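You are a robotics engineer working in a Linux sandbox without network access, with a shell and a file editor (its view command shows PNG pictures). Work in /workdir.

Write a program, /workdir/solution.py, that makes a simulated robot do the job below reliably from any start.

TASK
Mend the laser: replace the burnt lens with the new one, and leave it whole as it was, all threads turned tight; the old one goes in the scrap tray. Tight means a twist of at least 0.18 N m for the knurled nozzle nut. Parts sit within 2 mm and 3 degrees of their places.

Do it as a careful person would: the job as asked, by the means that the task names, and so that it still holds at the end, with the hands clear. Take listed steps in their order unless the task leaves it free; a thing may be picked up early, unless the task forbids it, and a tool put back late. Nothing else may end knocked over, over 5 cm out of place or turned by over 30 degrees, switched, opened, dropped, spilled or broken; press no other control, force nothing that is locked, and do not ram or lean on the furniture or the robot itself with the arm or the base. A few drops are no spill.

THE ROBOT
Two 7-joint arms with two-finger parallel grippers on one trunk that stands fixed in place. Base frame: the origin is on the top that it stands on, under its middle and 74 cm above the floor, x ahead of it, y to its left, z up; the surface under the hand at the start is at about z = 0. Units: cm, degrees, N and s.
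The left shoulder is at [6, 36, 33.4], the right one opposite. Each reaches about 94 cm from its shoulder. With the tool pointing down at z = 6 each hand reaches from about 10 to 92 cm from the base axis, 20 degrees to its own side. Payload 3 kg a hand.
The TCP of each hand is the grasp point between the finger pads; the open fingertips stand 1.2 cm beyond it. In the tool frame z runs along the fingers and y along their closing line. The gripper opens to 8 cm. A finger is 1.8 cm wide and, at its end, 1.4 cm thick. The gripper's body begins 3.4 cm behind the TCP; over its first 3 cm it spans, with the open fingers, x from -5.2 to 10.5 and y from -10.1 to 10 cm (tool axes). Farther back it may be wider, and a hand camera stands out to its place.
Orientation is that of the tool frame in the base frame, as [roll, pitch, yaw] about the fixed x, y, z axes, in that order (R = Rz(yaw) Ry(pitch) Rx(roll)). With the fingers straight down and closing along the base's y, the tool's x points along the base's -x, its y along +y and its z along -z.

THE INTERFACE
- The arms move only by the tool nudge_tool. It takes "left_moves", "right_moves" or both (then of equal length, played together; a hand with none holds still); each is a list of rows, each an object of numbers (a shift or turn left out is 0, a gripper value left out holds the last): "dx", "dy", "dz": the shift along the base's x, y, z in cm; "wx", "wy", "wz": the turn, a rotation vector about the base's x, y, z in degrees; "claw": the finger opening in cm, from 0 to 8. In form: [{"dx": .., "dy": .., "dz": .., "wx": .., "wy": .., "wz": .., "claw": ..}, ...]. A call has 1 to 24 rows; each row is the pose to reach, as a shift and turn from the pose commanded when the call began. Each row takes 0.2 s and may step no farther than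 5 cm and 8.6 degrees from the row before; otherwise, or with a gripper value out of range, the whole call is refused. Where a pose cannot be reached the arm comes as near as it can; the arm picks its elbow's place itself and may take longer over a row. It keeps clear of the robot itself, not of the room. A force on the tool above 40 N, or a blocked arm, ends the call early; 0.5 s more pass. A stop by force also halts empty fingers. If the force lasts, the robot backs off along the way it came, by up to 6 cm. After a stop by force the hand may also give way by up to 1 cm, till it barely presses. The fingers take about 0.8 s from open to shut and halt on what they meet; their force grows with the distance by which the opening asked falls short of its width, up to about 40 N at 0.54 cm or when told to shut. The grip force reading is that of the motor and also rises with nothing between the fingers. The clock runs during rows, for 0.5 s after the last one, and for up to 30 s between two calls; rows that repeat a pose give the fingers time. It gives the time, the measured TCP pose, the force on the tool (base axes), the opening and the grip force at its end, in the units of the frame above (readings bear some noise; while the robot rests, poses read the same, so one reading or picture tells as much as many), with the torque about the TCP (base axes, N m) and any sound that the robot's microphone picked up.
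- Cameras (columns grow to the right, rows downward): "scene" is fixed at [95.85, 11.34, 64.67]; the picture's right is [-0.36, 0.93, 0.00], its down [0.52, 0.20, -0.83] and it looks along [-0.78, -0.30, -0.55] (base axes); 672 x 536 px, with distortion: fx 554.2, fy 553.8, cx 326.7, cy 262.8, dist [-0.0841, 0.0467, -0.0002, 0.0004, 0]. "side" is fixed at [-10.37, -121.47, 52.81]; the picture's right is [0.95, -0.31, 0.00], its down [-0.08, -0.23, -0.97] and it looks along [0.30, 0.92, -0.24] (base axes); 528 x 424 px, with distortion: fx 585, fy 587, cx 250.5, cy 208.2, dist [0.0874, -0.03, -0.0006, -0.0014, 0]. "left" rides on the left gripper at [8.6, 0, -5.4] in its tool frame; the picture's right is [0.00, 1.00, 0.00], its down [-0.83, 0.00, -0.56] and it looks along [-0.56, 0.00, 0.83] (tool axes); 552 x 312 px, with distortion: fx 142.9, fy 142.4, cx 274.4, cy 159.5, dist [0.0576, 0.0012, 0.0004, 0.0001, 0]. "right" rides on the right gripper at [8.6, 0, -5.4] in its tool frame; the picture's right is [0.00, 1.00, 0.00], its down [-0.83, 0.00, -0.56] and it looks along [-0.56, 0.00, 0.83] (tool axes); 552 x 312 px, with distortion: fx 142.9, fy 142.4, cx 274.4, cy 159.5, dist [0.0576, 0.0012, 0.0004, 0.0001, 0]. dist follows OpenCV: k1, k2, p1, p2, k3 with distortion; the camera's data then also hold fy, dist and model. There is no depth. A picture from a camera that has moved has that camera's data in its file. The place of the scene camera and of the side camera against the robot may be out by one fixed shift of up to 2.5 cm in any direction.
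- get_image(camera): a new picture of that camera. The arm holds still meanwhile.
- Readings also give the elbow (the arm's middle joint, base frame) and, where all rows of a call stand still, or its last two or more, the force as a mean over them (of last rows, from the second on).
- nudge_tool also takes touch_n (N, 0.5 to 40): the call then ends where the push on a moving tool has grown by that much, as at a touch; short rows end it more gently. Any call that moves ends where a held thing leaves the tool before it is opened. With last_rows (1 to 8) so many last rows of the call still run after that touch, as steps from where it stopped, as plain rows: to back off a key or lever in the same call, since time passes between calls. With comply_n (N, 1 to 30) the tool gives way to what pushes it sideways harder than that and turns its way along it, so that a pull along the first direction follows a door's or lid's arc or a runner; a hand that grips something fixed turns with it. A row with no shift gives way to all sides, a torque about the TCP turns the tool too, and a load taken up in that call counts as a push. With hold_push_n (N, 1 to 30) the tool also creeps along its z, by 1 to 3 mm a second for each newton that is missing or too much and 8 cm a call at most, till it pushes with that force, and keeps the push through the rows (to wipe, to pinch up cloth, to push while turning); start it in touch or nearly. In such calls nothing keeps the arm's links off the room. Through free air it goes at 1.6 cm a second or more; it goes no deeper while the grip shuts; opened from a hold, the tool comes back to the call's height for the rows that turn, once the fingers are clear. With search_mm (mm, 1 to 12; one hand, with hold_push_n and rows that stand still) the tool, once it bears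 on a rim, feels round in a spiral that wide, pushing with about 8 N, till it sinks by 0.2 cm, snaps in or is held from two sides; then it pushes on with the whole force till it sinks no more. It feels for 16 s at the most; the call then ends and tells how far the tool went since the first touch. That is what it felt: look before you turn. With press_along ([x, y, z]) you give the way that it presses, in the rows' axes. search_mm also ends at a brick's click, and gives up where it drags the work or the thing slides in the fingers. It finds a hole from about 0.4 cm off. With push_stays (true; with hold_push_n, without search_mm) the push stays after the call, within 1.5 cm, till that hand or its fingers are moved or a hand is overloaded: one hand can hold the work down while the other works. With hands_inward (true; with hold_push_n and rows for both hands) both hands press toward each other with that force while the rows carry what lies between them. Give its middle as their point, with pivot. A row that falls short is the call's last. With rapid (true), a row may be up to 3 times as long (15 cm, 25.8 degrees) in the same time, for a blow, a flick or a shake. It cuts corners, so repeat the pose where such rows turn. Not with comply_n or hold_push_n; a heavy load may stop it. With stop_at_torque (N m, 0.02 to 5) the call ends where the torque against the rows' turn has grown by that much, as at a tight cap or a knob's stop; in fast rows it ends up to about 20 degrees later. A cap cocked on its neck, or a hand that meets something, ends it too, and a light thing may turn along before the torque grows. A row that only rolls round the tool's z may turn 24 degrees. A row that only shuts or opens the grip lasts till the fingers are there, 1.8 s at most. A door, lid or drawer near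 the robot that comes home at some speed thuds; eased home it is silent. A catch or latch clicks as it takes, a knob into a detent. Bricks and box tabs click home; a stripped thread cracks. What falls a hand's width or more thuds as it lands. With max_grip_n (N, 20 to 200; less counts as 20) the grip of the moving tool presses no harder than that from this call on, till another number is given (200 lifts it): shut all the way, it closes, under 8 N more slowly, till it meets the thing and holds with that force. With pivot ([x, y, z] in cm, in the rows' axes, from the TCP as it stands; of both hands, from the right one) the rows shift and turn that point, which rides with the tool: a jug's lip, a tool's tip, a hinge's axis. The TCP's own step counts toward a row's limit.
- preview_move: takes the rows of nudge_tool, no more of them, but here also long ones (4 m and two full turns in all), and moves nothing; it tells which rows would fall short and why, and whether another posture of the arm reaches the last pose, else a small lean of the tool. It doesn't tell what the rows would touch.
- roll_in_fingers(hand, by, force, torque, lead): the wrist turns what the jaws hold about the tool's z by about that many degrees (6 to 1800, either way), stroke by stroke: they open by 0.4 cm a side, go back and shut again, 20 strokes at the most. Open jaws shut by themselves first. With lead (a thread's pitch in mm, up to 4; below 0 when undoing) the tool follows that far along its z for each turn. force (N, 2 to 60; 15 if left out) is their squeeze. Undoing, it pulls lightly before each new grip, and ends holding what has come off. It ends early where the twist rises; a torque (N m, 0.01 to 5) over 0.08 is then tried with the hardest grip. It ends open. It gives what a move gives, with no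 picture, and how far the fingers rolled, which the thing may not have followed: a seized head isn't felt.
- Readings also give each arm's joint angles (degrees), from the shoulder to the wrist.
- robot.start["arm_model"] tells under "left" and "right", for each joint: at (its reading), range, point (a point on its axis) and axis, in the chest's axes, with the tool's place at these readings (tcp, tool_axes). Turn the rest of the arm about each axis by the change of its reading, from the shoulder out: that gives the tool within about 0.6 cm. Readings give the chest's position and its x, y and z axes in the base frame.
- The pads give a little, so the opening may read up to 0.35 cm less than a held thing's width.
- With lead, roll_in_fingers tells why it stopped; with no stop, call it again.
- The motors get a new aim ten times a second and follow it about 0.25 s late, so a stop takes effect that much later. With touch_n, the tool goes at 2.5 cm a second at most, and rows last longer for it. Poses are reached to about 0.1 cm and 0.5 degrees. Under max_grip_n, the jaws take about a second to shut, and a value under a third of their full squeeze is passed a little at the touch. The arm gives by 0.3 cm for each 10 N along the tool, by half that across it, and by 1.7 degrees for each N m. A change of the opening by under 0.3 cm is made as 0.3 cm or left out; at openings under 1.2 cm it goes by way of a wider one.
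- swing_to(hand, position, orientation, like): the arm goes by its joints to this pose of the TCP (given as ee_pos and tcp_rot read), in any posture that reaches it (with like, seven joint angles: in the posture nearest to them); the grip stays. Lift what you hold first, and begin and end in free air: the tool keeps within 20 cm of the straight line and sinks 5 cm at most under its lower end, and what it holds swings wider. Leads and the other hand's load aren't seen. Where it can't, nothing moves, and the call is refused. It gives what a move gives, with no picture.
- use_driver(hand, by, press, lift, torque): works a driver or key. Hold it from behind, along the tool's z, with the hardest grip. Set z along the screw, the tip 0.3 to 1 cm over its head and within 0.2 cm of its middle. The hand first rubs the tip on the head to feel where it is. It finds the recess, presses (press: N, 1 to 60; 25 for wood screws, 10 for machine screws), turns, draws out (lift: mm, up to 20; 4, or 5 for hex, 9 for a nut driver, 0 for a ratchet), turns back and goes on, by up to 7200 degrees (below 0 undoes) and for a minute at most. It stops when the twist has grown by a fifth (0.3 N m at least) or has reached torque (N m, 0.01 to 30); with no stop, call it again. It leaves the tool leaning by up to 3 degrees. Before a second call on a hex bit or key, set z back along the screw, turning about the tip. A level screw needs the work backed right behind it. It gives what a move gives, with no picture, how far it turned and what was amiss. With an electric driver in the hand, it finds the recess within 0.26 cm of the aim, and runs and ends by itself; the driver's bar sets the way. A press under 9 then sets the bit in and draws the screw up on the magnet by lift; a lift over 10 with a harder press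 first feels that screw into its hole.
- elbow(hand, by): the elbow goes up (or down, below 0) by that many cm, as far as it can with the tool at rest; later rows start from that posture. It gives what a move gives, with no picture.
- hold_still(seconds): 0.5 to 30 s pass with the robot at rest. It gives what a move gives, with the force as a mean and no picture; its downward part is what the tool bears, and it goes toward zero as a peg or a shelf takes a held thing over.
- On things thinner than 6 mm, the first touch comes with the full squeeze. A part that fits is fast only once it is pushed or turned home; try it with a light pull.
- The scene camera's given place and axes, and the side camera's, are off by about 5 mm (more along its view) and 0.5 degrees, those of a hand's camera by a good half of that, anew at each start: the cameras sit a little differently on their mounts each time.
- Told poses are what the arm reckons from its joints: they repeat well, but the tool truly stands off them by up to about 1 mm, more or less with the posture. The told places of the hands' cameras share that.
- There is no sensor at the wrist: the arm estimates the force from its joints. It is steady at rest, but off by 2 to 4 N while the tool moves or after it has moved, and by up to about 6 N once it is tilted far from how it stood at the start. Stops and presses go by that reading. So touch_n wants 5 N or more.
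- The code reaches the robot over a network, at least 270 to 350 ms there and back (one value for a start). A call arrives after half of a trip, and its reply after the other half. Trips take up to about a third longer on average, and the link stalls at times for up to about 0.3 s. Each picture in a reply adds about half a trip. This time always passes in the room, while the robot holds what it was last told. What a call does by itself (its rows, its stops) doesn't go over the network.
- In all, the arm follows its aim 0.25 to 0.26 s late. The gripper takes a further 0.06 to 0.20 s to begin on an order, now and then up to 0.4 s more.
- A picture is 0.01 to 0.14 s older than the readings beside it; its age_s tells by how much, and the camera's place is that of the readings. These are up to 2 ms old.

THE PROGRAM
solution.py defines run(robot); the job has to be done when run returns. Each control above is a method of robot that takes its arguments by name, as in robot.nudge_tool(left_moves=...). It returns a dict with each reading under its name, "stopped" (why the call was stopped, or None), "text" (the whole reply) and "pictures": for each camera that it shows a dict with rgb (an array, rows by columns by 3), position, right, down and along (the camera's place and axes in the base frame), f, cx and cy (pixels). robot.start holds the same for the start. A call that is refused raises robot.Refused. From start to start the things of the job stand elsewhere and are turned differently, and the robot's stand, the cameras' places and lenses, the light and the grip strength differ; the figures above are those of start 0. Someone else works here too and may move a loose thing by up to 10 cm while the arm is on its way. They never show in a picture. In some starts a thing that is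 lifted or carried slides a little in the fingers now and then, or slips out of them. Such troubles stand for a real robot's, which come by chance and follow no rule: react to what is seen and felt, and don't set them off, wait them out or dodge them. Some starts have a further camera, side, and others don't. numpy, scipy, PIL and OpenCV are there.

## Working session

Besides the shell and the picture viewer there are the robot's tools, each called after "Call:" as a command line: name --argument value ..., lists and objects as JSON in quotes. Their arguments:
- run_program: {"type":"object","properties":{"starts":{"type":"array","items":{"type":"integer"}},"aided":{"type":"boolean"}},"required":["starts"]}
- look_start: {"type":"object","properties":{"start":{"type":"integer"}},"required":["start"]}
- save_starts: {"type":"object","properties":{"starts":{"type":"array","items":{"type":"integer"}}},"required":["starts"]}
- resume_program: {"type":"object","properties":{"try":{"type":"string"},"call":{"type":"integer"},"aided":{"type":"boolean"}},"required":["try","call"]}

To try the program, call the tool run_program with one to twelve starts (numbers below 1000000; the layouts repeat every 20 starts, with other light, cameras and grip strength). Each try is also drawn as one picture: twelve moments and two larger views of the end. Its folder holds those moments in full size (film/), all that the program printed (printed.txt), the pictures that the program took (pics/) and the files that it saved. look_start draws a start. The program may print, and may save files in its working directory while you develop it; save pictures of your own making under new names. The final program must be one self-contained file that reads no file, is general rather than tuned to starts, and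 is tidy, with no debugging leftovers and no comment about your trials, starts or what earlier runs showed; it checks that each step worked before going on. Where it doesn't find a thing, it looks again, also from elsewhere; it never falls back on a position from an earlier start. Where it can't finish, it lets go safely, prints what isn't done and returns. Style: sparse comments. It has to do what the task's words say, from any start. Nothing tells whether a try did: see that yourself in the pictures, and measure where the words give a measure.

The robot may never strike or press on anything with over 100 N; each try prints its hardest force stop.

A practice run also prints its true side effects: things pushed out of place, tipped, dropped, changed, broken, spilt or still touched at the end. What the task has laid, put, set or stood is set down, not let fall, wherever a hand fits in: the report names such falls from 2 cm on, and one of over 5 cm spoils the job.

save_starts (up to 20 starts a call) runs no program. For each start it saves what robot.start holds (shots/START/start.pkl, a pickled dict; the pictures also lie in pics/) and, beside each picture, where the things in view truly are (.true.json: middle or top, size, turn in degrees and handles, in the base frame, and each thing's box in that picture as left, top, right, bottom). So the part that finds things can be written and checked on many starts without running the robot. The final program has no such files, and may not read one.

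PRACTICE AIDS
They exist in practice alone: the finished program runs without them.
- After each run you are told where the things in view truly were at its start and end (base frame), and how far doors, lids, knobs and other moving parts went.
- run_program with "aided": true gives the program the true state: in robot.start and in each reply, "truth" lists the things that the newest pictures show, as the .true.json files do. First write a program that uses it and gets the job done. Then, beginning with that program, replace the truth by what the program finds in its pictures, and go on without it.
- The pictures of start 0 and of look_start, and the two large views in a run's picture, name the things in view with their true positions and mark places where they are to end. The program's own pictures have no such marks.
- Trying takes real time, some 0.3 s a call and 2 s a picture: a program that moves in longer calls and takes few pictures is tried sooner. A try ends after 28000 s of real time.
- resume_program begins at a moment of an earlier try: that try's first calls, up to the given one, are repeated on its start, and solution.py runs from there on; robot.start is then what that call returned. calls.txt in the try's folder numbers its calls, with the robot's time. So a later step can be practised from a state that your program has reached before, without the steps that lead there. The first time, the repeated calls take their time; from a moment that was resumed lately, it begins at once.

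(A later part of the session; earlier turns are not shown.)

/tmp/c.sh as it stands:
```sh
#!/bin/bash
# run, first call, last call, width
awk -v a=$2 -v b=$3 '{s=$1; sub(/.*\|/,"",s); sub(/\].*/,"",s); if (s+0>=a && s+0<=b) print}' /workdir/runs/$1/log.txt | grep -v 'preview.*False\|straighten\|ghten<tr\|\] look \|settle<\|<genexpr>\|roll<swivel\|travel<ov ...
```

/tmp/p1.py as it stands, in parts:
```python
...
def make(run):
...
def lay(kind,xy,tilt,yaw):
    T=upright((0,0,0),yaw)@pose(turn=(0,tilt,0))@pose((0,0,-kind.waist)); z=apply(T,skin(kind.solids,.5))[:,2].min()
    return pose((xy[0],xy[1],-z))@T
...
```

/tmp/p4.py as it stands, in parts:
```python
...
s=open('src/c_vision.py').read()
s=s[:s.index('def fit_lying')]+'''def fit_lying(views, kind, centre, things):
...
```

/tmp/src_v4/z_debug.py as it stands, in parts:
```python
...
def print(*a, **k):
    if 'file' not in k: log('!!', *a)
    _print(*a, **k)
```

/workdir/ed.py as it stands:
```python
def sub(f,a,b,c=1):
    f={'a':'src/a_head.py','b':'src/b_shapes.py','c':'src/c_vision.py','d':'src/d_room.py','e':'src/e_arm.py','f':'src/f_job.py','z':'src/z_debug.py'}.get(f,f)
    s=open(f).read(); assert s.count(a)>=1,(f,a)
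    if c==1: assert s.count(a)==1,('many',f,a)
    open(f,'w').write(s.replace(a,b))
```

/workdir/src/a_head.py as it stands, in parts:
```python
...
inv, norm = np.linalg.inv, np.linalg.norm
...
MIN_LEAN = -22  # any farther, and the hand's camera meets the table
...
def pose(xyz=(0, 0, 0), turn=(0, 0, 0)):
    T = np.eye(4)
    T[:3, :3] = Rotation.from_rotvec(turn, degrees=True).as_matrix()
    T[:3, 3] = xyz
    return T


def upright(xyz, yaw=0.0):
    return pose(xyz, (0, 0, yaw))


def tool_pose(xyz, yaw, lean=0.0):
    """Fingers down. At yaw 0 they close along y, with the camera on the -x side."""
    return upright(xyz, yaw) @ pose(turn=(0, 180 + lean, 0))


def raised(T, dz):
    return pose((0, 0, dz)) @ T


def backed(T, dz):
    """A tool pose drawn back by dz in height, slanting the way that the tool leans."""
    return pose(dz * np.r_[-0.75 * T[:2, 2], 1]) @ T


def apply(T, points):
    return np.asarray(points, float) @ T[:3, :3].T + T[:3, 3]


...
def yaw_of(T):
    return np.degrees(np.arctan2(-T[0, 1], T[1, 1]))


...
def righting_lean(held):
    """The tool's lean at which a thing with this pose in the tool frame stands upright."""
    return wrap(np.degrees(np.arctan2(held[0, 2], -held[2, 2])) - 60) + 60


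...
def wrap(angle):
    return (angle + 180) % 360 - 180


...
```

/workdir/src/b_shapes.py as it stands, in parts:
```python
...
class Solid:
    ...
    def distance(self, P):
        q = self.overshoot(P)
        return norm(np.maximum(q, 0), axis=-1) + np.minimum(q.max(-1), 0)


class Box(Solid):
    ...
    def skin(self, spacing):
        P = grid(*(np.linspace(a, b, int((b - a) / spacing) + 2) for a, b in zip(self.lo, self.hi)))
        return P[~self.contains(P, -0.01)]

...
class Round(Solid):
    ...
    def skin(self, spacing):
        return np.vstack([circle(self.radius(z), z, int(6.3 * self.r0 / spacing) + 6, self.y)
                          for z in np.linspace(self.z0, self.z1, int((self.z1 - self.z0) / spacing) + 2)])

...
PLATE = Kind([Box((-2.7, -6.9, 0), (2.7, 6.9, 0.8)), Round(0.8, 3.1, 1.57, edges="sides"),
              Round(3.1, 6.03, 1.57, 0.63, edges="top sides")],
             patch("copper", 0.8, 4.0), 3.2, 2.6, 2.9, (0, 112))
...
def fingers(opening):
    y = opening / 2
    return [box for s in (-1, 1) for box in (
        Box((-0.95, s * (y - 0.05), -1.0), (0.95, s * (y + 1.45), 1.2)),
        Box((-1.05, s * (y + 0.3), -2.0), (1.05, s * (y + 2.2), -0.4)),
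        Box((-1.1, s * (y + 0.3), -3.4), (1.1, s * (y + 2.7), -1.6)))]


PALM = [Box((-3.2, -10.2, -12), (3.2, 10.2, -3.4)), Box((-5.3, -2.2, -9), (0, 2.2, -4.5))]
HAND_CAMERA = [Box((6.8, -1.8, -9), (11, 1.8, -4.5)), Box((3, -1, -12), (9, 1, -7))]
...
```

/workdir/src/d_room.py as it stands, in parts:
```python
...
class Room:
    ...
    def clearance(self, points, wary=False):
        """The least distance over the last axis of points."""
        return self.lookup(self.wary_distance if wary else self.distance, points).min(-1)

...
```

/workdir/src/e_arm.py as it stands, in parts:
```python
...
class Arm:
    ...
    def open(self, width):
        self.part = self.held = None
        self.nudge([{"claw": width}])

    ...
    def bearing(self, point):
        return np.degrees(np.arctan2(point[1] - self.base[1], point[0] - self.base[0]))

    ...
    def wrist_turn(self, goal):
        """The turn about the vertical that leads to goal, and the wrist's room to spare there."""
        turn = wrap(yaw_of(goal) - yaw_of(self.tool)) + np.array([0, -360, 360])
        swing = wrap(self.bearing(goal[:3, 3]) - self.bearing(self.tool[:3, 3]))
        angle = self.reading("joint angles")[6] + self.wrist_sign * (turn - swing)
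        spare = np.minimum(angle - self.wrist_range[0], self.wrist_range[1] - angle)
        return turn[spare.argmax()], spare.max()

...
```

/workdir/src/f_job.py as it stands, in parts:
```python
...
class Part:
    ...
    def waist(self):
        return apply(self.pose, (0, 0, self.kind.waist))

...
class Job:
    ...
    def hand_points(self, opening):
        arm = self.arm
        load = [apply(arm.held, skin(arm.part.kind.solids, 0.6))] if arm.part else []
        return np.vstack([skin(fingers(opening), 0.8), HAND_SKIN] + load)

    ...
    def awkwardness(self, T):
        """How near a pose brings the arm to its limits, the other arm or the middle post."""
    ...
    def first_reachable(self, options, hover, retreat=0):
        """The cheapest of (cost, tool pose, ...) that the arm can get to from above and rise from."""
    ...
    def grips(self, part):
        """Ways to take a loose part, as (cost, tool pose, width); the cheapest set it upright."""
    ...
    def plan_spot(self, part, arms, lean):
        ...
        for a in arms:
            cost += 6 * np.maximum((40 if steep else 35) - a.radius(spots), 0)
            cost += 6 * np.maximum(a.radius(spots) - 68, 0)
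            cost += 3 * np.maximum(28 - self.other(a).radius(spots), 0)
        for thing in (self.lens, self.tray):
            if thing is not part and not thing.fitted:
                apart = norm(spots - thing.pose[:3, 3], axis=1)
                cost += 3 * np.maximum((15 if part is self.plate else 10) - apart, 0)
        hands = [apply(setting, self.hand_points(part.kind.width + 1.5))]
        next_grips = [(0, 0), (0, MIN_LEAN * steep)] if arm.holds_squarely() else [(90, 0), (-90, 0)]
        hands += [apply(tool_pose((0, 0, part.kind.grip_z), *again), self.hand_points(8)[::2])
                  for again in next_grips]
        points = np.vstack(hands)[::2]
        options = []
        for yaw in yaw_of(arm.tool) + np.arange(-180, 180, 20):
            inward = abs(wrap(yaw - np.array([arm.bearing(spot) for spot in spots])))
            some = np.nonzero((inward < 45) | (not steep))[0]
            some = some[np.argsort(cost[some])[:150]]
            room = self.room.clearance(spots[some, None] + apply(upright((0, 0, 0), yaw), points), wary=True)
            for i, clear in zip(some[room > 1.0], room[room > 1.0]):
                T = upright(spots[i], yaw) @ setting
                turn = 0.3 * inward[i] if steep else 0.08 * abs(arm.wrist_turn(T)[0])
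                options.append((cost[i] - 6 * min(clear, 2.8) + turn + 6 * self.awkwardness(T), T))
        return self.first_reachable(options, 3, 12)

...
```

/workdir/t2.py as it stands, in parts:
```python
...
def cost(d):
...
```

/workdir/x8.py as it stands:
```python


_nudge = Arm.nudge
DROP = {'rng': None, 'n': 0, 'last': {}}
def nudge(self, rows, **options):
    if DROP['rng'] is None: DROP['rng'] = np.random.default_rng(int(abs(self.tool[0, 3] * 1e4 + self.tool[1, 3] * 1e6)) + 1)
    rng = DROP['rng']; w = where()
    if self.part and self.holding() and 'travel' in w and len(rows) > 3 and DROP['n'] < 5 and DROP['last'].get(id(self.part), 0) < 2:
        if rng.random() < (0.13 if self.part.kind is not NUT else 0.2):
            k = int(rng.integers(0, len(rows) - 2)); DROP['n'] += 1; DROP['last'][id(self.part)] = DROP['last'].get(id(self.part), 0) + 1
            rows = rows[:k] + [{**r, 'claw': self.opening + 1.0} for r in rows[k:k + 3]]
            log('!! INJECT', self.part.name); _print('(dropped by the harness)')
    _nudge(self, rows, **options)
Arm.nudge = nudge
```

```bash
cd /workdir; cat > /tmp/p3.py <<'E'
exec(open('/tmp/p1.py').read().split("if __name__")[0])
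job=make('024_start0'); p=job.plate; p.pose=lay(PLATE,(42,-24),112,0); print(p.waist(), p.pose[:3,3])
for c,T,w in job.grips(p):
    if w>2 and abs(T[:3,1]@p.pose[:3,2])<.05: print(round(c,1),T[:3,3],round(yaw_of(T)),round(righting_lean(inv(T))),round(righting_lean(inv(T)@p.pose)))
body=apply(p.pose,skin(PLATE.solids,.5))
for yaw,lean in ((180,-22),(180,-12),(180,0),(0,12),(0,25),(0,40),(0,55)):
  for out in (0,.4,.8):
    T=tool_pose(p.waist()+out*p.pose[:3,2],yaw,lean); T=raised(T,max(.2-apply(T,job.hand_points(3.2))[:,2].min(),0))
    print(yaw,lean,out,round(T[2,3],1),[[round(min(s.distance(apply(inv(backed(T,dz)),body)).min() for s in H),1).item() for dz in range(6)] for H in (PALM+HAND_CAMERA,fingers(3.8))])
E
python3 /tmp/p3.py
```

```text
[ 42.  -24.    1.9] [ 39.6 -24.    2.8]
5.6 [ 42.  -24.    1.9] 180 -22 90
6.6 [ 42.2 -24.    2.3] 180 -22 90
8.4 [ 42.  -24.    1.9] 0 25 -87
9.4 [ 42.2 -24.    2.3] 0 25 -87
7.4 [ 42.1 -24.    1.9] 0 40 -72
8.4 [ 42.4 -24.    2.3] 0 40 -72
6.4 [ 42.1 -24.    2. ] 0 55 -57
7.4 [ 42.5 -24.    2.2] 0 55 -57
180 -22 0 1.9 [[0.7, 1.7, 2.8, 3.8, 4.8, 5.9], [0.3, 0.3, 0.5, 0.5, 0.5, 1.3]]
180 -22 0.4 1.7 [[0.7, 1.7, 2.8, 3.8, 4.8, 5.9], [0.3, 0.3, 0.5, 0.9, 0.8, 1.4]]
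180 -22 0.8 1.7 [[0.8, 1.8, 2.9, 3.9, 4.9, 6.0], [0.3, 0.3, 0.5, 1.2, 1.2, 1.7]]
180 -12 0 1.9 [[0.3, 1.3, 2.3, 3.3, 4.3, 5.3], [0.2, 0.1, 0.1, 0.2, 0.1, 0.9]]
180 -12 0.4 1.7 [[0.2, 1.2, 2.2, 3.3, 4.3, 5.3], [0.3, 0.3, 0.4, 0.6, 0.5, 0.9]]
180 -12 0.8 1.6 [[0.2, 1.2, 2.2, 3.2, 4.2, 5.2], [0.3, 0.3, 0.4, 0.9, 0.9, 1.1]]
180 0 0 1.9 [[-0.1, 0.9, 1.9, 2.9, 3.9, 4.9], [-0.3, -0.4, -0.4, -0.3, -0.3, 0.5]]
180 0 0.4 1.7 [[-0.2, 0.8, 1.8, 2.8, 3.8, 4.8], [-0.1, -0.1, -0.0, 0.1, 0.1, 0.5]]
180 0 0.8 1.6 [[-0.4, 0.6, 1.6, 2.6, 3.6, 4.6], [0.3, 0.3, 0.3, 0.3, 0.4, 0.6]]
0 12 0 1.9 [[0.3, 1.3, 2.3, 3.3, 4.3, 5.3], [0.2, 0.1, 0.1, 0.2, 0.1, 0.9]]
0 12 0.4 1.7 [[0.2, 1.2, 2.2, 3.3, 4.3, 5.3], [0.3, 0.3, 0.4, 0.6, 0.5, 0.9]]
0 12 0.8 1.6 [[0.2, 1.2, 2.2, 3.2, 4.2, 5.2], [0.3, 0.3, 0.4, 0.9, 0.9, 1.1]]
0 25 0 1.9 [[0.8, 1.8, 2.9, 3.9, 5.0, 6.0], [0.3, 0.3, 0.5, 0.6, 0.6, 1.4]]
0 25 0.4 1.7 [[0.8, 1.9, 2.9, 3.9, 5.0, 6.0], [0.3, 0.3, 0.5, 1.0, 0.9, 1.6]]
0 25 0.8 1.7 [[0.9, 2.0, 3.0, 4.1, 5.1, 6.1], [0.3, 0.3, 0.5, 1.2, 1.3, 1.9]]
0 40 0 1.9 [[1.4, 2.5, 3.5, 4.6, 5.7, 6.8], [0.3, 0.3, 0.5, 0.8, 1.2, 2.2]]
0 40 0.4 1.7 [[1.5, 2.6, 3.7, 4.7, 5.8, 6.9], [0.3, 0.3, 0.5, 1.2, 1.5, 2.4]]
0 40 0.8 1.7 [[1.8, 2.8, 3.9, 5.0, 6.1, 7.1], [0.3, 0.3, 0.7, 1.4, 1.9, 2.7]]
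0 55 0 2.0 [[1.1, 2.1, 3.2, 4.4, 5.5, 6.7], [0.3, 0.3, 0.5, 1.0, 1.9, 3.0]]
0 55 0.4 2.0 [[1.4, 2.4, 3.5, 4.6, 5.8, 6.9], [0.3, 0.3, 0.6, 1.3, 2.2, 3.3]]
0 55 0.8 2.0 [[1.7, 2.7, 3.8, 4.9, 6.0, 7.2], [0.3, 0.3, 0.8, 1.6, 2.5, 3.6]]
```

```bash
cd /workdir; cat > /tmp/e4.py <<'E'
exec(open('/workdir/ed.py').read())
s=open('src/f_job.py').read()
a=s.index('        hands = [apply(setting, self.hand_points'); b=s.index('        return self.first_reachable(options, 3, 12)')
s=s[:a]+'''        axis = (setting @ arm.held)[:3, 2]
        topples, next_grip = axis[2] < 0.64, tool_pose((0, 0, part.kind.grip_z), 0)
        if topples:
            next_grip = tool_pose((0, 0, 1.9), np.degrees(np.arctan2(-axis[1], -axis[0])), MIN_LEAN)
        points = np.r_[apply(setting, self.hand_points(part.kind.width + 1.5))[::2],
                       apply(next_grip, self.hand_points(8))[::3]]
        options = []
        for yaw in yaw_of(arm.tool) + np.arange(-180, 180, 20):
            inward = abs(wrap(yaw - np.array([arm.bearing(spot) for spot in spots])))
            some = np.nonzero((inward < 60) | (not steep))[0]
            some = some[np.argsort(cost[some])[:150]]
            room = self.room.clearance(spots[some, None] + apply(upright((0, 0, 0), yaw), points), wary=True)
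            for i, clear in zip(some[room > 1.0], room[room > 1.0]):
                spot = upright(spots[i], yaw)
                T = spot @ setting
                turn = 0.3 * inward[i] if steep else 0.08 * abs(arm.wrist_turn(T)[0])
                awkward = self.awkwardness(T) + (min(self.awkwardness(spot @ next_grip), 5) if topples else 0)
                options.append((cost[i] - 6 * min(clear, 2.8) + turn + 6 * awkward, T))
'''+s[b:]
open('src/f_job.py','w').write(s)
E
python3 /tmp/e4.py; (timeout 560 python3 /tmp/p1.py 1 12 024_start0 024_start2 024_start3 024_start4 024_start5 024_start11 > /tmp/o1 2>&1 &  timeout 560 python3 /tmp/p1.py 2 12 024_start12 024_start13 024_start15 024_start16 024_start17 024_start19 > /tmp/o2 2>&1; wait); cat /tmp/o1 /tmp/o2 | sed -e 's/array//; s/  */ /g; s/024_start//' | cut -c1-220
```

```text
0 [2, 2, 3, 2, 3, 1, 1, 2, 1, 1, 1, 2]
2 [3, 3, 2, 2, 2, 2, 2, 2, 1, 2, 1, 2]
 3 head [26. -6.] nozzle nut yaw 137 4 ['l(18,-16) t180 pick0 set44>136', 'l(38,12) t180 pick-22 set60>98', 'l(44,30) t90 pick0 set58>32', 'l(46,30) t44 pick0 set44>0']
3 [2, 2, 2, 2, 2, 2, 1, 2, 4, 1, 1, 2]
4 [3, 3, 1, 2, 2, 1, 3, 2, 1, 3, 1, 2]
 5 head [26.1 -1.1] nozzle nut yaw 272 nopick [(([37.6, -5.1, 1.3]), 44)]
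5 [2, 'nopick', 1, 2, 1, 2, 1, 2, 1, 1, 3, 2]
 11 head [31.1 -6.1] nozzle nut yaw 19 nopick [(([48.6, -1.9, 1.3]), 44)]
11 ['nopick', 1, 2, 2, 1, 1, 2, 2, 3, 3, 1, 2]
 12 head [ 30.9 -11.1] nozzle nut yaw 318 nopick [(([39.2, -4.8, 1.3]), 44)]
12 [3, 1, 2, 1, 'nopick', 2, 2, 1, 2, 2, 1, 2]
13 [2, 3, 1, 2, 1, 2, 2, 1, 3, 2, 1, 2]
 15 head [30.9 -6. ] nozzle nut yaw 24 nopick [(([38.8, 0.7, 1.3]), 44)]
15 [2, 1, 2, 1, 'nopick', 3, 2, 2, 1, 3, 2, 1]
 16 head [ 30.9 -10.9] nozzle nut yaw 112 loop ['l(22,-10) t44 pick-12X set-12>44', 'l(18,-10) t44 pick0X set-0>44', 'l(18,-10) t44 pick0X set-0>44', 'l(18,-10) t44 pick0X set-0>44', 'l(18,-10) t44 pick0X set-0>44', 'l(1
16 [3, 1, 2, 2, 1, 'loop', 1, 1, 3, 3, 2, 1]
 17 head [25.9 -1.1] nozzle nut yaw 187 nopick [(([37.3, -7.2, 1.3]), 44)]
17 [3, 2, 1, 1, 2, 2, 2, 2, 'nopick', 2, 1, 2]
19 [2, 2, 2, 2, 1, 2, 1, 2, 1, 1, 2, 2]
```

```bash
cd /workdir; sed -i 's/axis\[2\] < 0.64/axis[2] < 0.8/' src/f_job.py; ./build.sh x8.py
```

```text
(no output)
```

Call:
run_program --starts '[100,101,104,106,108,109,114,115,118,111]' --aided true

```text
start 100: the program ran to its end; ended at 375 s after 183 calls; force stops 12, the hardest at 61 N; side effects: wh nut1 on the floor; picture: runs/027_start100/film.png
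truly, at the start (base frame, cm): lens middle [15.6, -23.1, 1.0], turned -178.0 degrees; pressure ring middle [31.0, -11.0, 8.1], turned -90.0 degrees; gas nozzle middle [31.0, -11.0, 12.0], turned -90.0 degrees; knurled nozzle nut middle [31.0, -5.5, 10.6], turned -90.0 degrees; knurled nozzle nut middle [31.0, -16.5, 10.6], turned -90.0 degrees; burnt lens middle [31.0, -11.0, 6.9], turned -90.0 degrees; leaflet middle [62.3, -4.1, 13.3], turned -93.0 degrees; torch middle [68.0, 33.0, 2.2], turned -70.0 degrees; scrap tray middle [31.0, 19.0, 1.4], turned -90.0 degrees
truly, at the end (base frame, cm): lens middle [15.6, -23.1, 1.0], turned -178.0 degrees; pressure ring middle [31.0, -11.0, 8.1], turned -90.0 degrees; gas nozzle middle [31.0, -11.0, 12.0], turned -90.0 degrees; knurled nozzle nut middle [31.0, -5.5, 10.6], turned -90.0 degrees; knurled nozzle nut middle [-87.0, -84.1, -72.7], turned 66.0 degrees; burnt lens middle [31.0, -11.0, 6.9], turned -90.0 degrees; scrap tray top [31.0, 19.0, 0.4], turned -90.0 degrees
(dropped by the harness)
Trying again: the nozzle nut slipped.
Trying again: the fingers missed the nozzle nut.
Trying again: the right hand met something.
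Trying again: the right hand met something.
Trying again: the right hand met something.
Trying again: the right hand met something.
Stopped: there is no clear way to the nozzle nut. Not done: take off the nozzle nut; take off the nozzle nut; take off the gas nozzle; take off the pressure ring; put the burnt lens in the scrap tray; fit the new lens; fit the pressure ring; fit the gas nozzle; fit the nozzle nut; fit the nozzle nut; check the nuts

start 101: the program ran to its end; ended at 944 s after 446 calls; force stops 0; side effects: none; picture: runs/027_start101/film.png
truly, at the start (base frame, cm): lens middle [24.2, -30.3, 1.0], turned 108.0 degrees; pressure ring middle [26.0, -6.0, 8.1], turned -90.0 degrees; gas nozzle middle [26.0, -6.0, 12.0], turned -90.0 degrees; knurled nozzle nut middle [26.0, -0.5, 10.6], turned -90.0 degrees; knurled nozzle nut middle [26.0, -11.5, 10.6], turned -90.0 degrees; burnt lens middle [26.0, -6.0, 6.9], turned -90.0 degrees; scrap tray top [26.0, 24.0, 0.4], turned -90.0 degrees; leaflet middle [56.1, -13.8, 13.3], turned -74.0 degrees
truly, at the end (base frame, cm): lens middle [26.0, -5.9, 6.9], turned 120.0 degrees; pressure ring middle [25.9, -5.9, 8.1], turned -96.0 degrees; gas nozzle middle [26.0, -6.0, 12.0], turned -89.0 degrees; knurled nozzle nut middle [26.0, -0.5, 10.6], turned 99.0 degrees; knurled nozzle nut middle [26.0, -11.5, 10.6], turned 64.0 degrees; burnt lens middle [26.0, 24.1, 1.4], turned -129.0 degrees; scrap tray top [26.0, 24.0, 0.4], turned -90.0 degrees
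(dropped by the harness)
Trying again: the new lens slipped.
(dropped by the harness)
Trying again: the nozzle nut slipped.
The lens is replaced and the head is whole and tight.

start 104: the program ran to its end; ended at 1407 s after 917 calls; force stops 0; side effects: none; picture: runs/027_start104/film.png
truly, at the start (base frame, cm): lens middle [4.7, -20.3, 1.0], turned 161.0 degrees; pressure ring middle [21.0, -11.0, 8.1], turned -90.0 degrees; gas nozzle middle [21.0, -11.0, 12.0], turned -90.0 degrees; knurled nozzle nut middle [21.0, -5.5, 10.6], turned -90.0 degrees; knurled nozzle nut middle [21.0, -16.5, 10.6], turned -90.0 degrees; burnt lens middle [21.0, -11.0, 6.9], turned -90.0 degrees; scrap tray top [21.0, 19.0, 0.4], turned -90.0 degrees; leaflet middle [52.7, 0.3, 13.3], turned -102.0 degrees
truly, at the end (base frame, cm): lens middle [4.7, -20.2, 1.0], turned 161.0 degrees; pressure ring middle [35.8, 15.0, 0.9], turned -31.0 degrees; gas nozzle middle [24.2, 4.1, 3.0], turned -10.0 degrees; knurled nozzle nut middle [34.2, 3.9, 0.8], turned 9.0 degrees; knurled nozzle nut middle [34.3, -26.0, 0.8], turned 14.0 degrees; burnt lens middle [20.8, 19.3, 1.4], turned -56.0 degrees; scrap tray top [21.0, 19.0, 0.4], turned -90.0 degrees; scrap tray middle [21.0, 19.0, 1.4], turned -90.0 degrees
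(dropped by the harness)
Trying again: the pressure ring slipped.
(dropped by the harness)
Trying again: the burnt lens slipped.
(dropped by the harness)
Trying again: the burnt lens slipped.
Trying again: the left hand fell short.
Stopped: there is no room to set the new lens down. Not done: fit the new lens; fit the pressure ring; fit the gas nozzle; fit the nozzle nut; fit the nozzle nut; check the nuts

start 106: the program ran to its end; ended at 480 s after 236 calls; force stops 3, the hardest at 52 N; side effects: wh nut1 on the floor; picture: runs/027_start106/film.png
truly, at the start (base frame, cm): lens middle [14.9, -9.1, 1.0], turned 19.0 degrees; pressure ring middle [31.0, -11.0, 8.1], turned -90.0 degrees; gas nozzle middle [31.0, -11.0, 12.0], turned -90.0 degrees; knurled nozzle nut middle [31.0, -5.5, 10.6], turned -90.0 degrees; knurled nozzle nut middle [31.0, -16.5, 10.6], turned -90.0 degrees; burnt lens middle [31.0, -11.0, 6.9], turned -90.0 degrees; scrap tray top [31.0, 19.0, 0.4], turned -90.0 degrees; leaflet middle [57.0, -10.6, 13.3], turned -97.0 degrees
truly, at the end (base frame, cm): lens middle [14.9, -9.1, 1.0], turned 19.0 degrees; pressure ring middle [31.0, -11.0, 8.1], turned -90.0 degrees; gas nozzle middle [31.0, -11.0, 12.0], turned -90.0 degrees; knurled nozzle nut middle [31.0, -5.5, 10.6], turned -86.0 degrees; knurled nozzle nut middle [62.7, 0.3, -72.7], turned 147.0 degrees; burnt lens middle [31.0, -11.0, 6.9], turned -90.0 degrees; scrap tray top [31.0, 19.0, 0.4], turned -90.0 degrees
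Trying again: the nozzle nut slipped.
Trying again: the fingers missed the nozzle nut.
Trying again: the fingers missed the nozzle nut.
Trying again: the fingers missed the nozzle nut.
Trying again: the fingers missed the nozzle nut.
Stopped: the fingers missed the nozzle nut. Not done: take off the nozzle nut; take off the nozzle nut; take off the gas nozzle; take off the pressure ring; put the burnt lens in the scrap tray; fit the new lens; fit the pressure ring; fit the gas nozzle; fit the nozzle nut; fit the nozzle nut; check the nuts

start 108: the program ran to its end; ended at 921 s after 442 calls; force stops 0; side effects: none; picture: runs/027_start108/film.png
truly, at the start (base frame, cm): lens middle [23.0, -11.5, 1.0], turned -13.0 degrees; pressure ring middle [31.0, 4.0, 8.1], turned -90.0 degrees; gas nozzle middle [31.0, 4.0, 12.0], turned -90.0 degrees; knurled nozzle nut middle [31.0, 9.5, 10.6], turned -90.0 degrees; knurled nozzle nut middle [31.0, -1.5, 10.6], turned -90.0 degrees; burnt lens middle [31.0, 4.0, 6.9], turned -90.0 degrees; scrap tray top [31.0, 34.0, 0.4], turned -90.0 degrees; leaflet middle [53.8, 4.0, 13.3], turned -84.0 degrees; scrap tray middle [31.0, 34.0, 1.4], turned -90.0 degrees; torch middle [68.0, 48.0, 2.2], turned -70.0 degrees
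truly, at the end (base frame, cm): lens middle [31.0, 4.0, 6.9], turned -13.0 degrees; pressure ring middle [30.9, 4.0, 8.1], turned -90.0 degrees; gas nozzle middle [31.0, 4.1, 12.0], turned -90.0 degrees; knurled nozzle nut middle [31.0, 9.5, 10.6], turned -8.0 degrees; knurled nozzle nut middle [31.0, -1.5, 10.6], turned 134.0 degrees; burnt lens middle [31.0, 34.1, 1.4], turned -139.0 degrees; scrap tray top [31.0, 34.0, 0.4], turned -90.0 degrees
(dropped by the harness)
Trying again: the nozzle nut slipped.
Trying again: the nozzle nut slipped.
(dropped by the harness)
Trying again: the pressure ring slipped.
(dropped by the harness)
Trying again: the pressure ring slipped.
The lens is replaced and the head is whole and tight.

start 109: the program ran to its end; ended at 1470 s after 739 calls; force stops 0; side effects: none; picture: runs/027_start109/film.png
truly, at the start (base frame, cm): lens middle [35.2, -19.2, 1.0], turned -6.0 degrees; pressure ring middle [26.0, -6.0, 8.1], turned -90.0 degrees; gas nozzle middle [26.0, -6.0, 12.0], turned -90.0 degrees; knurled nozzle nut middle [26.0, -0.5, 10.6], turned -90.0 degrees; knurled nozzle nut middle [26.0, -11.5, 10.6], turned -90.0 degrees; burnt lens middle [26.0, -6.0, 6.9], turned -90.0 degrees; scrap tray top [26.0, 24.0, 0.4], turned -90.0 degrees; leaflet middle [53.1, 4.9, 13.3], turned -86.0 degrees; torch middle [63.0, 38.0, 2.2], turned -70.0 degrees
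truly, at the end (base frame, cm): lens middle [26.0, -6.0, 7.0], turned 125.0 degrees; pressure ring middle [26.0, -6.0, 8.2], turned -89.0 degrees; gas nozzle middle [33.0, -25.6, 2.5], turned 44.0 degrees; knurled nozzle nut middle [33.9, 7.8, 0.8], turned 15.0 degrees; knurled nozzle nut middle [34.6, -28.9, 0.8], turned -123.0 degrees; burnt lens middle [26.0, 24.1, 1.4], turned -134.0 degrees; scrap tray top [26.0, 24.0, 0.4], turned -90.0 degrees
(dropped by the harness)
Trying again: the nozzle nut slipped.
(dropped by the harness)
Trying again: the nozzle nut slipped.
(dropped by the harness)
Trying again: the gas nozzle slipped.
(dropped by the harness)
Trying again: the gas nozzle slipped.
Stopped: the gas nozzle is nowhere to be seen. Not done: fit the gas nozzle; fit the nozzle nut; fit the nozzle nut; check the nuts

start 114: the program ran to its end; ended at 1543 s after 832 calls; force stops 0; side effects: none; picture: runs/027_start114/film.png
truly, at the start (base frame, cm): lens middle [27.1, -30.4, 1.0], turned 5.0 degrees; pressure ring middle [26.0, -6.0, 8.1], turned -90.0 degrees; gas nozzle middle [26.0, -6.0, 12.0], turned -90.0 degrees; knurled nozzle nut middle [26.0, -0.5, 10.6], turned -90.0 degrees; knurled nozzle nut middle [26.0, -11.5, 10.6], turned -90.0 degrees; burnt lens middle [26.0, -6.0, 6.9], turned -90.0 degrees; scrap tray top [26.0, 24.0, 0.4], turned -90.0 degrees; leaflet middle [52.9, -8.8, 13.3], turned -104.0 degrees; torch middle [63.0, 38.0, 2.2], turned -70.0 degrees; scrap tray middle [26.0, 24.0, 1.4], turned -90.0 degrees
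truly, at the end (base frame, cm): lens middle [26.0, -6.0, 6.9], turned 35.0 degrees; pressure ring middle [26.1, -5.9, 8.1], turned -89.0 degrees; gas nozzle middle [26.0, -6.0, 12.0], turned -90.0 degrees; knurled nozzle nut middle [26.0, -0.5, 10.6], turned 3.0 degrees; knurled nozzle nut middle [26.0, -11.5, 10.6], turned -162.0 degrees; burnt lens middle [26.3, 23.8, 1.4], turned -45.0 degrees; scrap tray top [26.0, 24.0, 0.4], turned -90.0 degrees
(dropped by the harness)
Trying again: the nozzle nut slipped.
(dropped by the harness)
Trying again: the burnt lens slipped.
(dropped by the harness)
Trying again: the pressure ring slipped.
(dropped by the harness)
Trying again: the nozzle nut slipped.
(dropped by the harness)
Trying again: the nozzle nut slipped.
The lens is replaced and the head is whole and tight.

start 115: the program ran to its end; ended at 1269 s after 658 calls; force stops 0; side effects: none; picture: runs/027_start115/film.png
truly, at the start (base frame, cm): lens middle [15.8, -24.2, 1.0], turned 79.0 degrees; pressure ring middle [31.0, -6.0, 8.1], turned -90.0 degrees; gas nozzle middle [31.0, -6.0, 12.0], turned -90.0 degrees; knurled nozzle nut middle [31.0, -0.5, 10.6], turned -90.0 degrees; knurled nozzle nut middle [31.0, -11.5, 10.6], turned -90.0 degrees; burnt lens middle [31.0, -6.0, 6.9], turned -90.0 degrees; scrap tray top [31.0, 24.0, 0.4], turned -90.0 degrees; leaflet middle [55.0, -4.5, 13.3], turned -85.0 degrees
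truly, at the end (base frame, cm): lens middle [31.0, -5.9, 6.9], turned 86.0 degrees; pressure ring middle [31.0, -5.9, 8.1], turned -96.0 degrees; gas nozzle middle [31.0, -6.0, 12.0], turned -90.0 degrees; knurled nozzle nut middle [31.0, -0.5, 10.6], turned 15.0 degrees; knurled nozzle nut middle [31.0, -11.5, 10.6], turned -4.0 degrees; burnt lens middle [31.1, 24.2, 1.4], turned -134.0 degrees; scrap tray top [31.0, 24.0, 0.4], turned -90.0 degrees
(dropped by the harness)
Trying again: the new lens slipped.
(dropped by the harness)
Trying again: the new lens slipped.
Trying again: the new lens is not where it should be in the fingers.
(dropped by the harness)
Trying again: the pressure ring slipped.
(dropped by the harness)
Trying again: the pressure ring slipped.
Trying again: the pressure ring does not sit right.
The lens is replaced and the head is whole and tight.

start 118: the program ran to its end; ended at 401 s after 195 calls; force stops 12, the hardest at 56 N; side effects: none; picture: runs/027_start118/film.png
truly, at the start (base frame, cm): lens middle [22.0, -19.9, 1.0], turned 33.0 degrees; pressure ring middle [31.0, -11.0, 8.1], turned -90.0 degrees; gas nozzle middle [31.0, -11.0, 12.0], turned -90.0 degrees; knurled nozzle nut middle [31.0, -5.5, 10.6], turned -90.0 degrees; knurled nozzle nut middle [31.0, -16.5, 10.6], turned -90.0 degrees; burnt lens middle [31.0, -11.0, 6.9], turned -90.0 degrees; scrap tray top [31.0, 19.0, 0.4], turned -90.0 degrees; leaflet middle [61.2, -13.7, 13.3], turned -92.0 degrees
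truly, at the end (base frame, cm): lens middle [22.0, -19.9, 1.0], turned 33.0 degrees; pressure ring middle [31.0, -11.0, 8.1], turned -90.0 degrees; gas nozzle middle [31.0, -11.0, 12.0], turned -89.0 degrees; knurled nozzle nut middle [31.0, -5.5, 10.6], turned -90.0 degrees; knurled nozzle nut middle [3.4, -6.7, 1.1], turned -8.0 degrees; burnt lens middle [31.0, -11.0, 6.9], turned -90.0 degrees; scrap tray top [31.0, 19.0, 0.4], turned -90.0 degrees
(dropped by the harness)
Trying again: the nozzle nut slipped.
Trying again: the fingers missed the nozzle nut.
Trying again: the right hand met something.
Trying again: the right hand met something.
Trying again: the right hand met something.
Trying again: the right hand met something.
Stopped: there is no clear way to the nozzle nut. Not done: take off the nozzle nut; take off the nozzle nut; take off the gas nozzle; take off the pressure ring; put the burnt lens in the scrap tray; fit the new lens; fit the pressure ring; fit the gas nozzle; fit the nozzle nut; fit the nozzle nut; check the nuts

start 111: the program ran to its end; ended at 1838 s after 823 calls; force stops 4, the hardest at 40 N; side effects: none; picture: runs/027_start111/film.png
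truly, at the start (base frame, cm): lens middle [22.3, -29.3, 1.0], turned -81.0 degrees; pressure ring middle [31.0, -6.0, 8.1], turned -90.0 degrees; gas nozzle middle [31.0, -6.0, 12.0], turned -90.0 degrees; knurled nozzle nut middle [31.0, -0.5, 10.6], turned -90.0 degrees; knurled nozzle nut middle [31.0, -11.5, 10.6], turned -90.0 degrees; burnt lens middle [31.0, -6.0, 6.9], turned -90.0 degrees; scrap tray top [31.0, 24.0, 0.4], turned -90.0 degrees; leaflet middle [61.6, -6.1, 13.3], turned -73.0 degrees
truly, at the end (base frame, cm): lens middle [31.0, -6.0, 6.9], turned -72.0 degrees; pressure ring middle [31.1, -6.1, 8.1], turned -88.0 degrees; gas nozzle middle [31.0, -6.1, 12.0], turned 89.0 degrees; knurled nozzle nut middle [31.0, -0.5, 10.6], turned -73.0 degrees; knurled nozzle nut middle [31.0, -11.5, 10.6], turned 62.0 degrees; burnt lens middle [30.9, 24.1, 1.4], turned -133.0 degrees; scrap tray top [31.0, 24.0, 0.4], turned -90.0 degrees
(dropped by the harness)
Trying again: the nozzle nut slipped.
(dropped by the harness)
Trying again: the gas nozzle slipped.
(dropped by the harness)
Trying again: the new lens slipped.
Trying again: the fingers missed the nut.
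Trying again: the fingers missed the nut.
Trying again: the nozzle nut does not sit right.
Trying again: the fingers missed the nut.
Trying again: the fingers missed the nut.
(dropped by the harness)
Trying again: the nozzle nut slipped.
The lens is replaced and the head is whole and tight.
```

```bash
cd /workdir; /tmp/c.sh 027_start106 66 130 175 | grep -v 'move<sidestep\|roll<\|regrip\|stroke' | head -48
```

```text
[79] l pulls_free<unscrew<take_out [ 30.93 -16.36 12.84] yaw 51.2 tilt 0.1 F [0.3, -2.0, -0.5] w 2.46 
[80] l move<take_out<take [ 30.94 -16.33 14.57] yaw 51.2 tilt 0.1 F [0.7, -2.3, 0.8] w 2.46 
[82] -> plan_spot nozzle nut True cpu 0.5
[83] l move<travel<park [ 30.99 -16.37 17.38] yaw 51.2 tilt 0.1 F [0.3, -2.5, -0.9] w 2.46 
[86] l move<travel<park [23.37 -5.58 17.48] yaw 24.5 tilt 0.0 F [0.7, -0.9, -1.3] w 0.0 row 5: the held thing left the tool ['heard: thud']
[86] !! Trying again: the nozzle nut slipped.
[86] == recover nozzle nut
[87] l open<recover<persist [23.36 -5.57 17.49] yaw 24.5 tilt 0.0 F [0.2, -1.7, -0.8] w 3.2 ['heard: thud, thud']
[88] l recover<persist<run [23.36 -5.52 21.48] yaw 24.5 tilt 0.0 F [1.3, -4.5, -0.1] w 3.2 
[88] == hunt nozzle nut
[96] l move<travel<close_views [27.29 -5.59 22.8 ] yaw -92.8 tilt 0.2 F [-1.3, -0.4, 0.8] w 3.2 
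[97] l move<travel<close_views [31.37 -4.94 14.71] yaw 16.7 tilt 0.4 F [0.6, -1.8, 1.5] w 3.2 
[102] lying [28.89 -5.91 13. ] -> [29.35 -6.18 12.59] tilt 81 support 0.37
[102] lying [32.38 -1.4 11. ] -> [32.17 -1.6 11.88] tilt 25 support 0.38
[102] -> examine nozzle nut False [23.37 -5.58 0. ] [([31.0, -5.5, 10.6], -90.0, 0), ([62.7, 0.3, -72.7], 147.0, 90)]
[104] l move<travel<close_views [31.36 -4.96 15.67] yaw 136.7 tilt 0.1 F [-0.1, -1.8, -0.3] w 3.2 
[106] l move<travel<close_views [31.04 -5.41 18.39] yaw -103.7 tilt 0.2 F [-0.7, -1.9, -0.3] w 3.2 
[107] l move<travel<close_views [30.85 -5.92 20.92] yaw 15.8 tilt 0.2 F [1.1, -0.7, -1.3] w 3.2 
[112] lying [29.22 -3.58 6.83] -> [29.63 -3.49 7.6 ] tilt 77 support 0.59
[112] -> examine nozzle nut True [29.64 -2.7 7.43] [([31.0, -5.5, 10.6], -90.0, 0), ([62.7, 0.3, -72.7], 147.0, 90)]
[112] == take nozzle nut
[113] -> plan_pick nozzle nut True cpu 0.9
[114] l open<spread<pick_up [30.87 -5.92 20.92] yaw 135.6 tilt 0.2 F [1.4, -0.8, -1.7] w 4.3 
[115] l move<travel<pick_up [30.13 -4.51 16.98] yaw -147.9 tilt 6.0 F [-1.2, -1.4, 2.0] w 4.3 
[116] l move<travel<pick_up [29.4 -3.17 12.74] yaw -70.9 tilt 12.2 F [0.4, -1.3, -1.3] w 4.3 
[117] l move<travel<pick_up [29.41 -3.08 11.9 ] yaw -71.4 tilt 11.7 F [-0.9, -3.3, 1.2] w 4.3 
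[118] l move<descend_onto<pick_up [29.54 -3.61 8.66] yaw -71.3 tilt 12.2 F [-1.4, -2.3, 0.7] w 4.3 
[119] l move<descend_onto<pick_up [29.6 -3.67 8.16] yaw -70.8 tilt 12.2 F [-0.3, -2.4, -1.1] w 4.3 
[121] l close<grip<pick_up [28.86 -3.58 7.82] yaw -72.1 tilt 11.4 F [-17.4, -2.0, -4.2] w 0.0 
[121] !! Trying again: the fingers missed the nozzle nut.
[121] == recover nozzle nut
[122] l open<recover<persist [28.86 -3.58 7.81] yaw -72.2 tilt 11.4 F [-0.5, -0.2, -0.5] w 3.2 
[123] l recover<persist<run [29.41 -3.54 9.69] yaw -71.1 tilt 11.6 F [-0.2, -1.7, -0.3] w 3.21 row 3: passed its limit at 40 N 
[123] == hunt nozzle nut
```

```bash
cd /workdir; for s in 100 118; do /tmp/c.sh 027_start$s 66 160 150 | grep  'INJ\|examine\|close<\|descend\|!!\|<park' | head -16; echo; done
```

```text
[78] !! INJECT nozzle nut
[79] l move<travel<park [ 21.93 -12.46 12.46] yaw 23.2 tilt 0.0 F [1.2, 0.5, 0.4] w 3.46 
[79] !! Trying again: the nozzle nut slipped.
[96] -> examine nozzle nut False [ 21.93 -12.46 0. ] [([31.0, -5.5, 10.6], -90.0, 0), ([-87.0, -84.1, -72.7], 66.0, 90)]
[104] -> examine nozzle nut True [30.06 -2.61 7.55] [([31.0, -5.5, 10.6], -90.0, 0), ([-87.0, -84.1, -72.7], 66.0, 90)]
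[115] r move<descend_onto<pick_up [29.99 -3.12 8.5 ] yaw 100.9 tilt 54.9 F [-1.6, -2.6, 2.0] w 4.1 
[116] r move<descend_onto<pick_up [30.03 -3.43 8.02] yaw 100.8 tilt 54.9 F [-1.0, -2.3, 1.8] w 4.1 
[118] r close<grip<pick_up [30.03 -3.42 8.02] yaw 100.9 tilt 55.4 F [-0.6, -2.5, 1.6] w 0.0 
[118] !! Trying again: the fingers missed the nozzle nut.
[123] !! Trying again: the right hand met something.
[128] !! Trying again: the right hand met something.
[133] !! Trying again: the right hand met something.
[138] !! Trying again: the right hand met something.
[154] -> examine nozzle nut False [30.06 -2.61 7.55] [([31.0, -5.5, 10.6], -90.0, 0), ([-87.0, -84.1, -72.7], 66.0, 90)]

[76] !! INJECT nozzle nut
[77] l move<travel<park [19.91 -9.59 11.98] yaw 14.9 tilt 0.3 F [-1.6, -0.6, 0.3] w 3.47 ['heard: thud']
[77] !! Trying again: the nozzle nut slipped.
[94] -> examine nozzle nut False [19.91 -9.59 0. ] [([31.0, -5.5, 10.6], -90.0, 0), ([3.4, -6.7, 1.1], -8.0, 44)]
[102] -> examine nozzle nut True [30.83 -2.96 7.29] [([31.0, -5.5, 10.6], -90.0, 0), ([3.4, -6.7, 1.1], -8.0, 44)]
[113] r move<descend_onto<pick_up [30.92 -2.57 9.11] yaw 89.5 tilt 54.8 F [0.4, -0.5, -0.4] w 4.09 row 9: touch 
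[114] r move<descend_onto<pick_up [30.89 -3.02 8.53] yaw 89.6 tilt 54.9 F [0.8, -1.4, -1.8] w 4.09 
[115] r move<descend_onto<pick_up [30.75 -3.42 8.03] yaw 89.0 tilt 54.8 F [0.3, -0.5, -1.8] w 4.09 
[117] r close<grip<pick_up [30.86 -3.32 8.02] yaw 89.0 tilt 55.3 F [-0.3, -1.3, -2.2] w 0.0 
[117] !! Trying again: the fingers missed the nozzle nut.
[122] !! Trying again: the right hand met something.
[127] !! Trying again: the right hand met something.
[132] !! Trying again: the right hand met something.
[137] !! Trying again: the right hand met something.
[153] -> examine nozzle nut False [30.83 -2.96 7.29] [([31.0, -5.5, 10.6], -90.0, 0), ([3.4, -6.7, 1.1], -8.0, 44)]
```

```bash
cd /workdir; for s in 100 106 118; do grep 'preview' runs/027_start$s/log.txt | awk -F'|' '{split($2,a,"]"); if (a[1]>72 && a[1]<84) print}' | cut -c1-80; done; for r in runs/024_start* ; do echo -n "${r:14} "; grep 'fit calibrate' $r/log.txt | tail -1 | sed -e 's/.* at //; s/ d .*//' | tr '\n' ' '; grep 'lower<set_down<park' $r/log.txt | head -4 | sed -e 's/.*park \[/[/; s/ tilt.*//; s/\.[0-9]*//g; s/  */ /g' | tr '\n' ' '; echo; done; /tmp/c.sh 027_start104 560 917 150 | grep -v 'roll<\|overviews\|move<travel<close\|lying' | tail -32
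```

```text
[179|78]    preview l [ 17.97 -10.01  13.45] yaw 10 tilt 0 True
[184|82]    preview l [ 21.93 -12.46  31.  ] yaw -27 tilt 0 True
[184|81]    preview l [ 30.03 -27.96  13.4 ] yaw 51 tilt 0 False
[184|82]    preview l [20.05  0.01 13.4 ] yaw 11 tilt 0 True
[181|76]    preview l [18.03 -8.   13.46] yaw 8 tilt 0 True
[187|80]    preview l [19.91 -9.59 31.  ] yaw -28 tilt 0 True
0 [ 31.1  -10.88  -0.  ] [20 2 1 ] yaw -0 [41 2 2] yaw -140 [28 5 2] yaw -110 
11 [31.11 -6.06 -0.  ] [17 -9 1] yaw 3 [19 3 1] yaw -14 [ 42 -19 2] yaw 139 [32 9 2] yaw -90 
12 [ 30.94 -11.12  -0.  ] [ 18 -14 1] yaw 29 [38 3 1] yaw 27 [ 34 -25 2] yaw 100 [27 4 2 ] yaw -90 
13 [25.99  3.92 -0.  ] [ 33 -12 1] yaw 167 [38 15 1] yaw -139 [44 20 2] yaw -159 [38 -3 2 ] yaw 129 
15 [30.87 -6.01 -0.  ] [18 -9 1] yaw 3 [18 1 1] yaw 0 [ 32 -26 2 ] yaw -179 [30 9 2 ] yaw -89 
16 [ 30.89 -10.89  -0.  ] [ 18 -10 1] yaw 6 [20 2 1 ] yaw 4 [29 6 2] yaw -99 [ 34 -26 1] yaw -109 
17 [25.95 -1.09 -0.  ] [ 32 -22 1] yaw 14 [14 -8 1] yaw 2 [ 30 -16 2] yaw 99 [40 28 1] yaw -50 
19 [30.96 -0.93 -0.  ] [ 28 -17 1] yaw 43 [18 1 1] yaw 4 [43 13 2] yaw 179 [18 -8 1] yaw -10 
2 [25.89 -6.02 -0.  ] [ 36 -20 1] yaw -6 [37 10 1] yaw -5 [42 18 2] yaw -159 [28 10 2] yaw -89 
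3 [26.03 -6.02 -0.  ] [ 34 -22 1 ] yaw -18 [40 10 1] yaw 14 [36 5 2] yaw -140 [40 15 2] yaw -89 
4 [ 20.92 -11.1   -0.  ] [ 32 -26 1] yaw -2 [32 4 1] yaw 3 [22 3 2] yaw -100 [34 11 2] yaw -50 
5 [26.07 -1.08 -0.  ] [ 36 -16 1] yaw -6 [37 14 1] yaw 3 [ 16 -10 2] yaw -179 [38 20 1] yaw -69 
[567] == recover new lens
[568] l open<recover<persist [ 9.67 -20.78 5.4 ] yaw -109.4 tilt 0.1 F [-2.0, 0.2, 0.5] w 6.72 
[569] l recover<persist<run [ 9.65 -20.74 9.36] yaw -109.4 tilt 0.1 F [-2.7, -0.9, 0.7] w 6.72 
[569] == hunt new lens
[583] -> examine new lens True [ 4.42 -20.36 -0. ] [([4.7, -20.3, 1.0], 161.0, 0)]
[583] == take new lens
[584] l move<travel<withdraw [42.73 -2.11 28.69] yaw -128.8 tilt 0.4 F [-0.9, -0.9, -1.4] w 6.72 
[585] l move<travel<withdraw [61.92 27.92 47.97] yaw -8.3 tilt 0.2 F [-1.8, -0.3, 0.5] w 6.72 
[589] -> plan_pick new lens True cpu 0.7
[590] r open<spread<pick_up [ 18.91 -82.04 37.96] yaw -74.1 tilt 0.2 F [-1.1, -0.3, 1.0] w 6.74 
[591] r move<travel<pick_up [ 39.52 -57.84 30.63] yaw -45.8 tilt 9.9 F [0.4, -0.3, 1.5] w 6.74 
[592] r move<travel<pick_up [ 38.04 -31.54 23.35] yaw -17.2 tilt 20.0 F [-0.2, -0.9, 1.5] w 6.74 
[594] r move<travel<pick_up [ 22.09 -17.36 16.08] yaw 11.4 tilt 29.9 F [0.0, -0.9, 0.7] w 6.74 
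[596] r move<travel<pick_up [ 5.88 -19.12 8.71] yaw 39.8 tilt 40.3 F [1.2, -1.6, -0.6] w 6.74 
[598] r move<travel<pick_up [ 5.92 -19.18 4.66] yaw 39.8 tilt 40.3 F [-0.9, -0.7, 0.0] w 6.74 
[599] -> follow new lens True [ 4.63 -20.26 -0. ] [([4.7, -20.3, 1.0], 161.0, 0)]
[600] r move<descend_onto<pick_up [ 5.18 -19.78 2.29] yaw 39.9 tilt 39.9 F [0.9, -1.4, -0.1] w 6.74 
[601] r move<descend_onto<pick_up [ 5.05 -19.92 1.71] yaw 39.8 tilt 39.9 F [-0.7, -1.2, 1.1] w 6.74 
[603] r close<grip<pick_up [ 5. -19.9 1.71] yaw 39.8 tilt 39.9 F [-0.6, -1.0, 1.1] w 5.11 
[604] r move<pick_up<take [ 4.98 -19.89 4.69] yaw 39.8 tilt 39.9 F [0.9, -0.9, -0.9] w 5.11 
[631] -> plan_spot new lens False cpu 3.1
[687] -> plan_spot new lens False cpu 12.7
[743] -> plan_spot new lens False cpu 11.7
[743] !! Stopped: there is no room to set the new lens down. Not done: fit the new lens; fit the pressure ring; fit the gas nozzle; fit the nozzle nut
[799] -> plan_spot new lens False cpu 11.1
[855] -> plan_spot new lens False cpu 11.1
[911] -> plan_spot new lens False cpu 11.8
[912] r let_go<run<<module> [ 5.03 -19.87 1.69] yaw 39.9 tilt 39.9 F [0.6, -1.0, 0.3] w 5.11 row 8: touch 
[913] r open<let_go<run [ 5.02 -19.87 1.69] yaw 39.9 tilt 39.9 F [0.3, -1.1, -0.4] w 5.83 
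[914] r let_go<run<<module> [ 4.96 -19.85 5.67] yaw 39.9 tilt 39.9 F [0.8, -1.4, -1.2] w 5.83 
[915] r move<travel<withdraw [ 4.96 -19.85 5.66] yaw 39.9 tilt 39.9 F [0.8, -1.5, -1.2] w 5.83 ['right hand out of reach, approached as far as the arm
[916] r move<travel<withdraw [ 4.99 -19.86 5.75] yaw 39.9 tilt 39.9 F [0.5, -1.7, -1.2] w 5.83 ['right hand out of reach, approached as far as the arm
```

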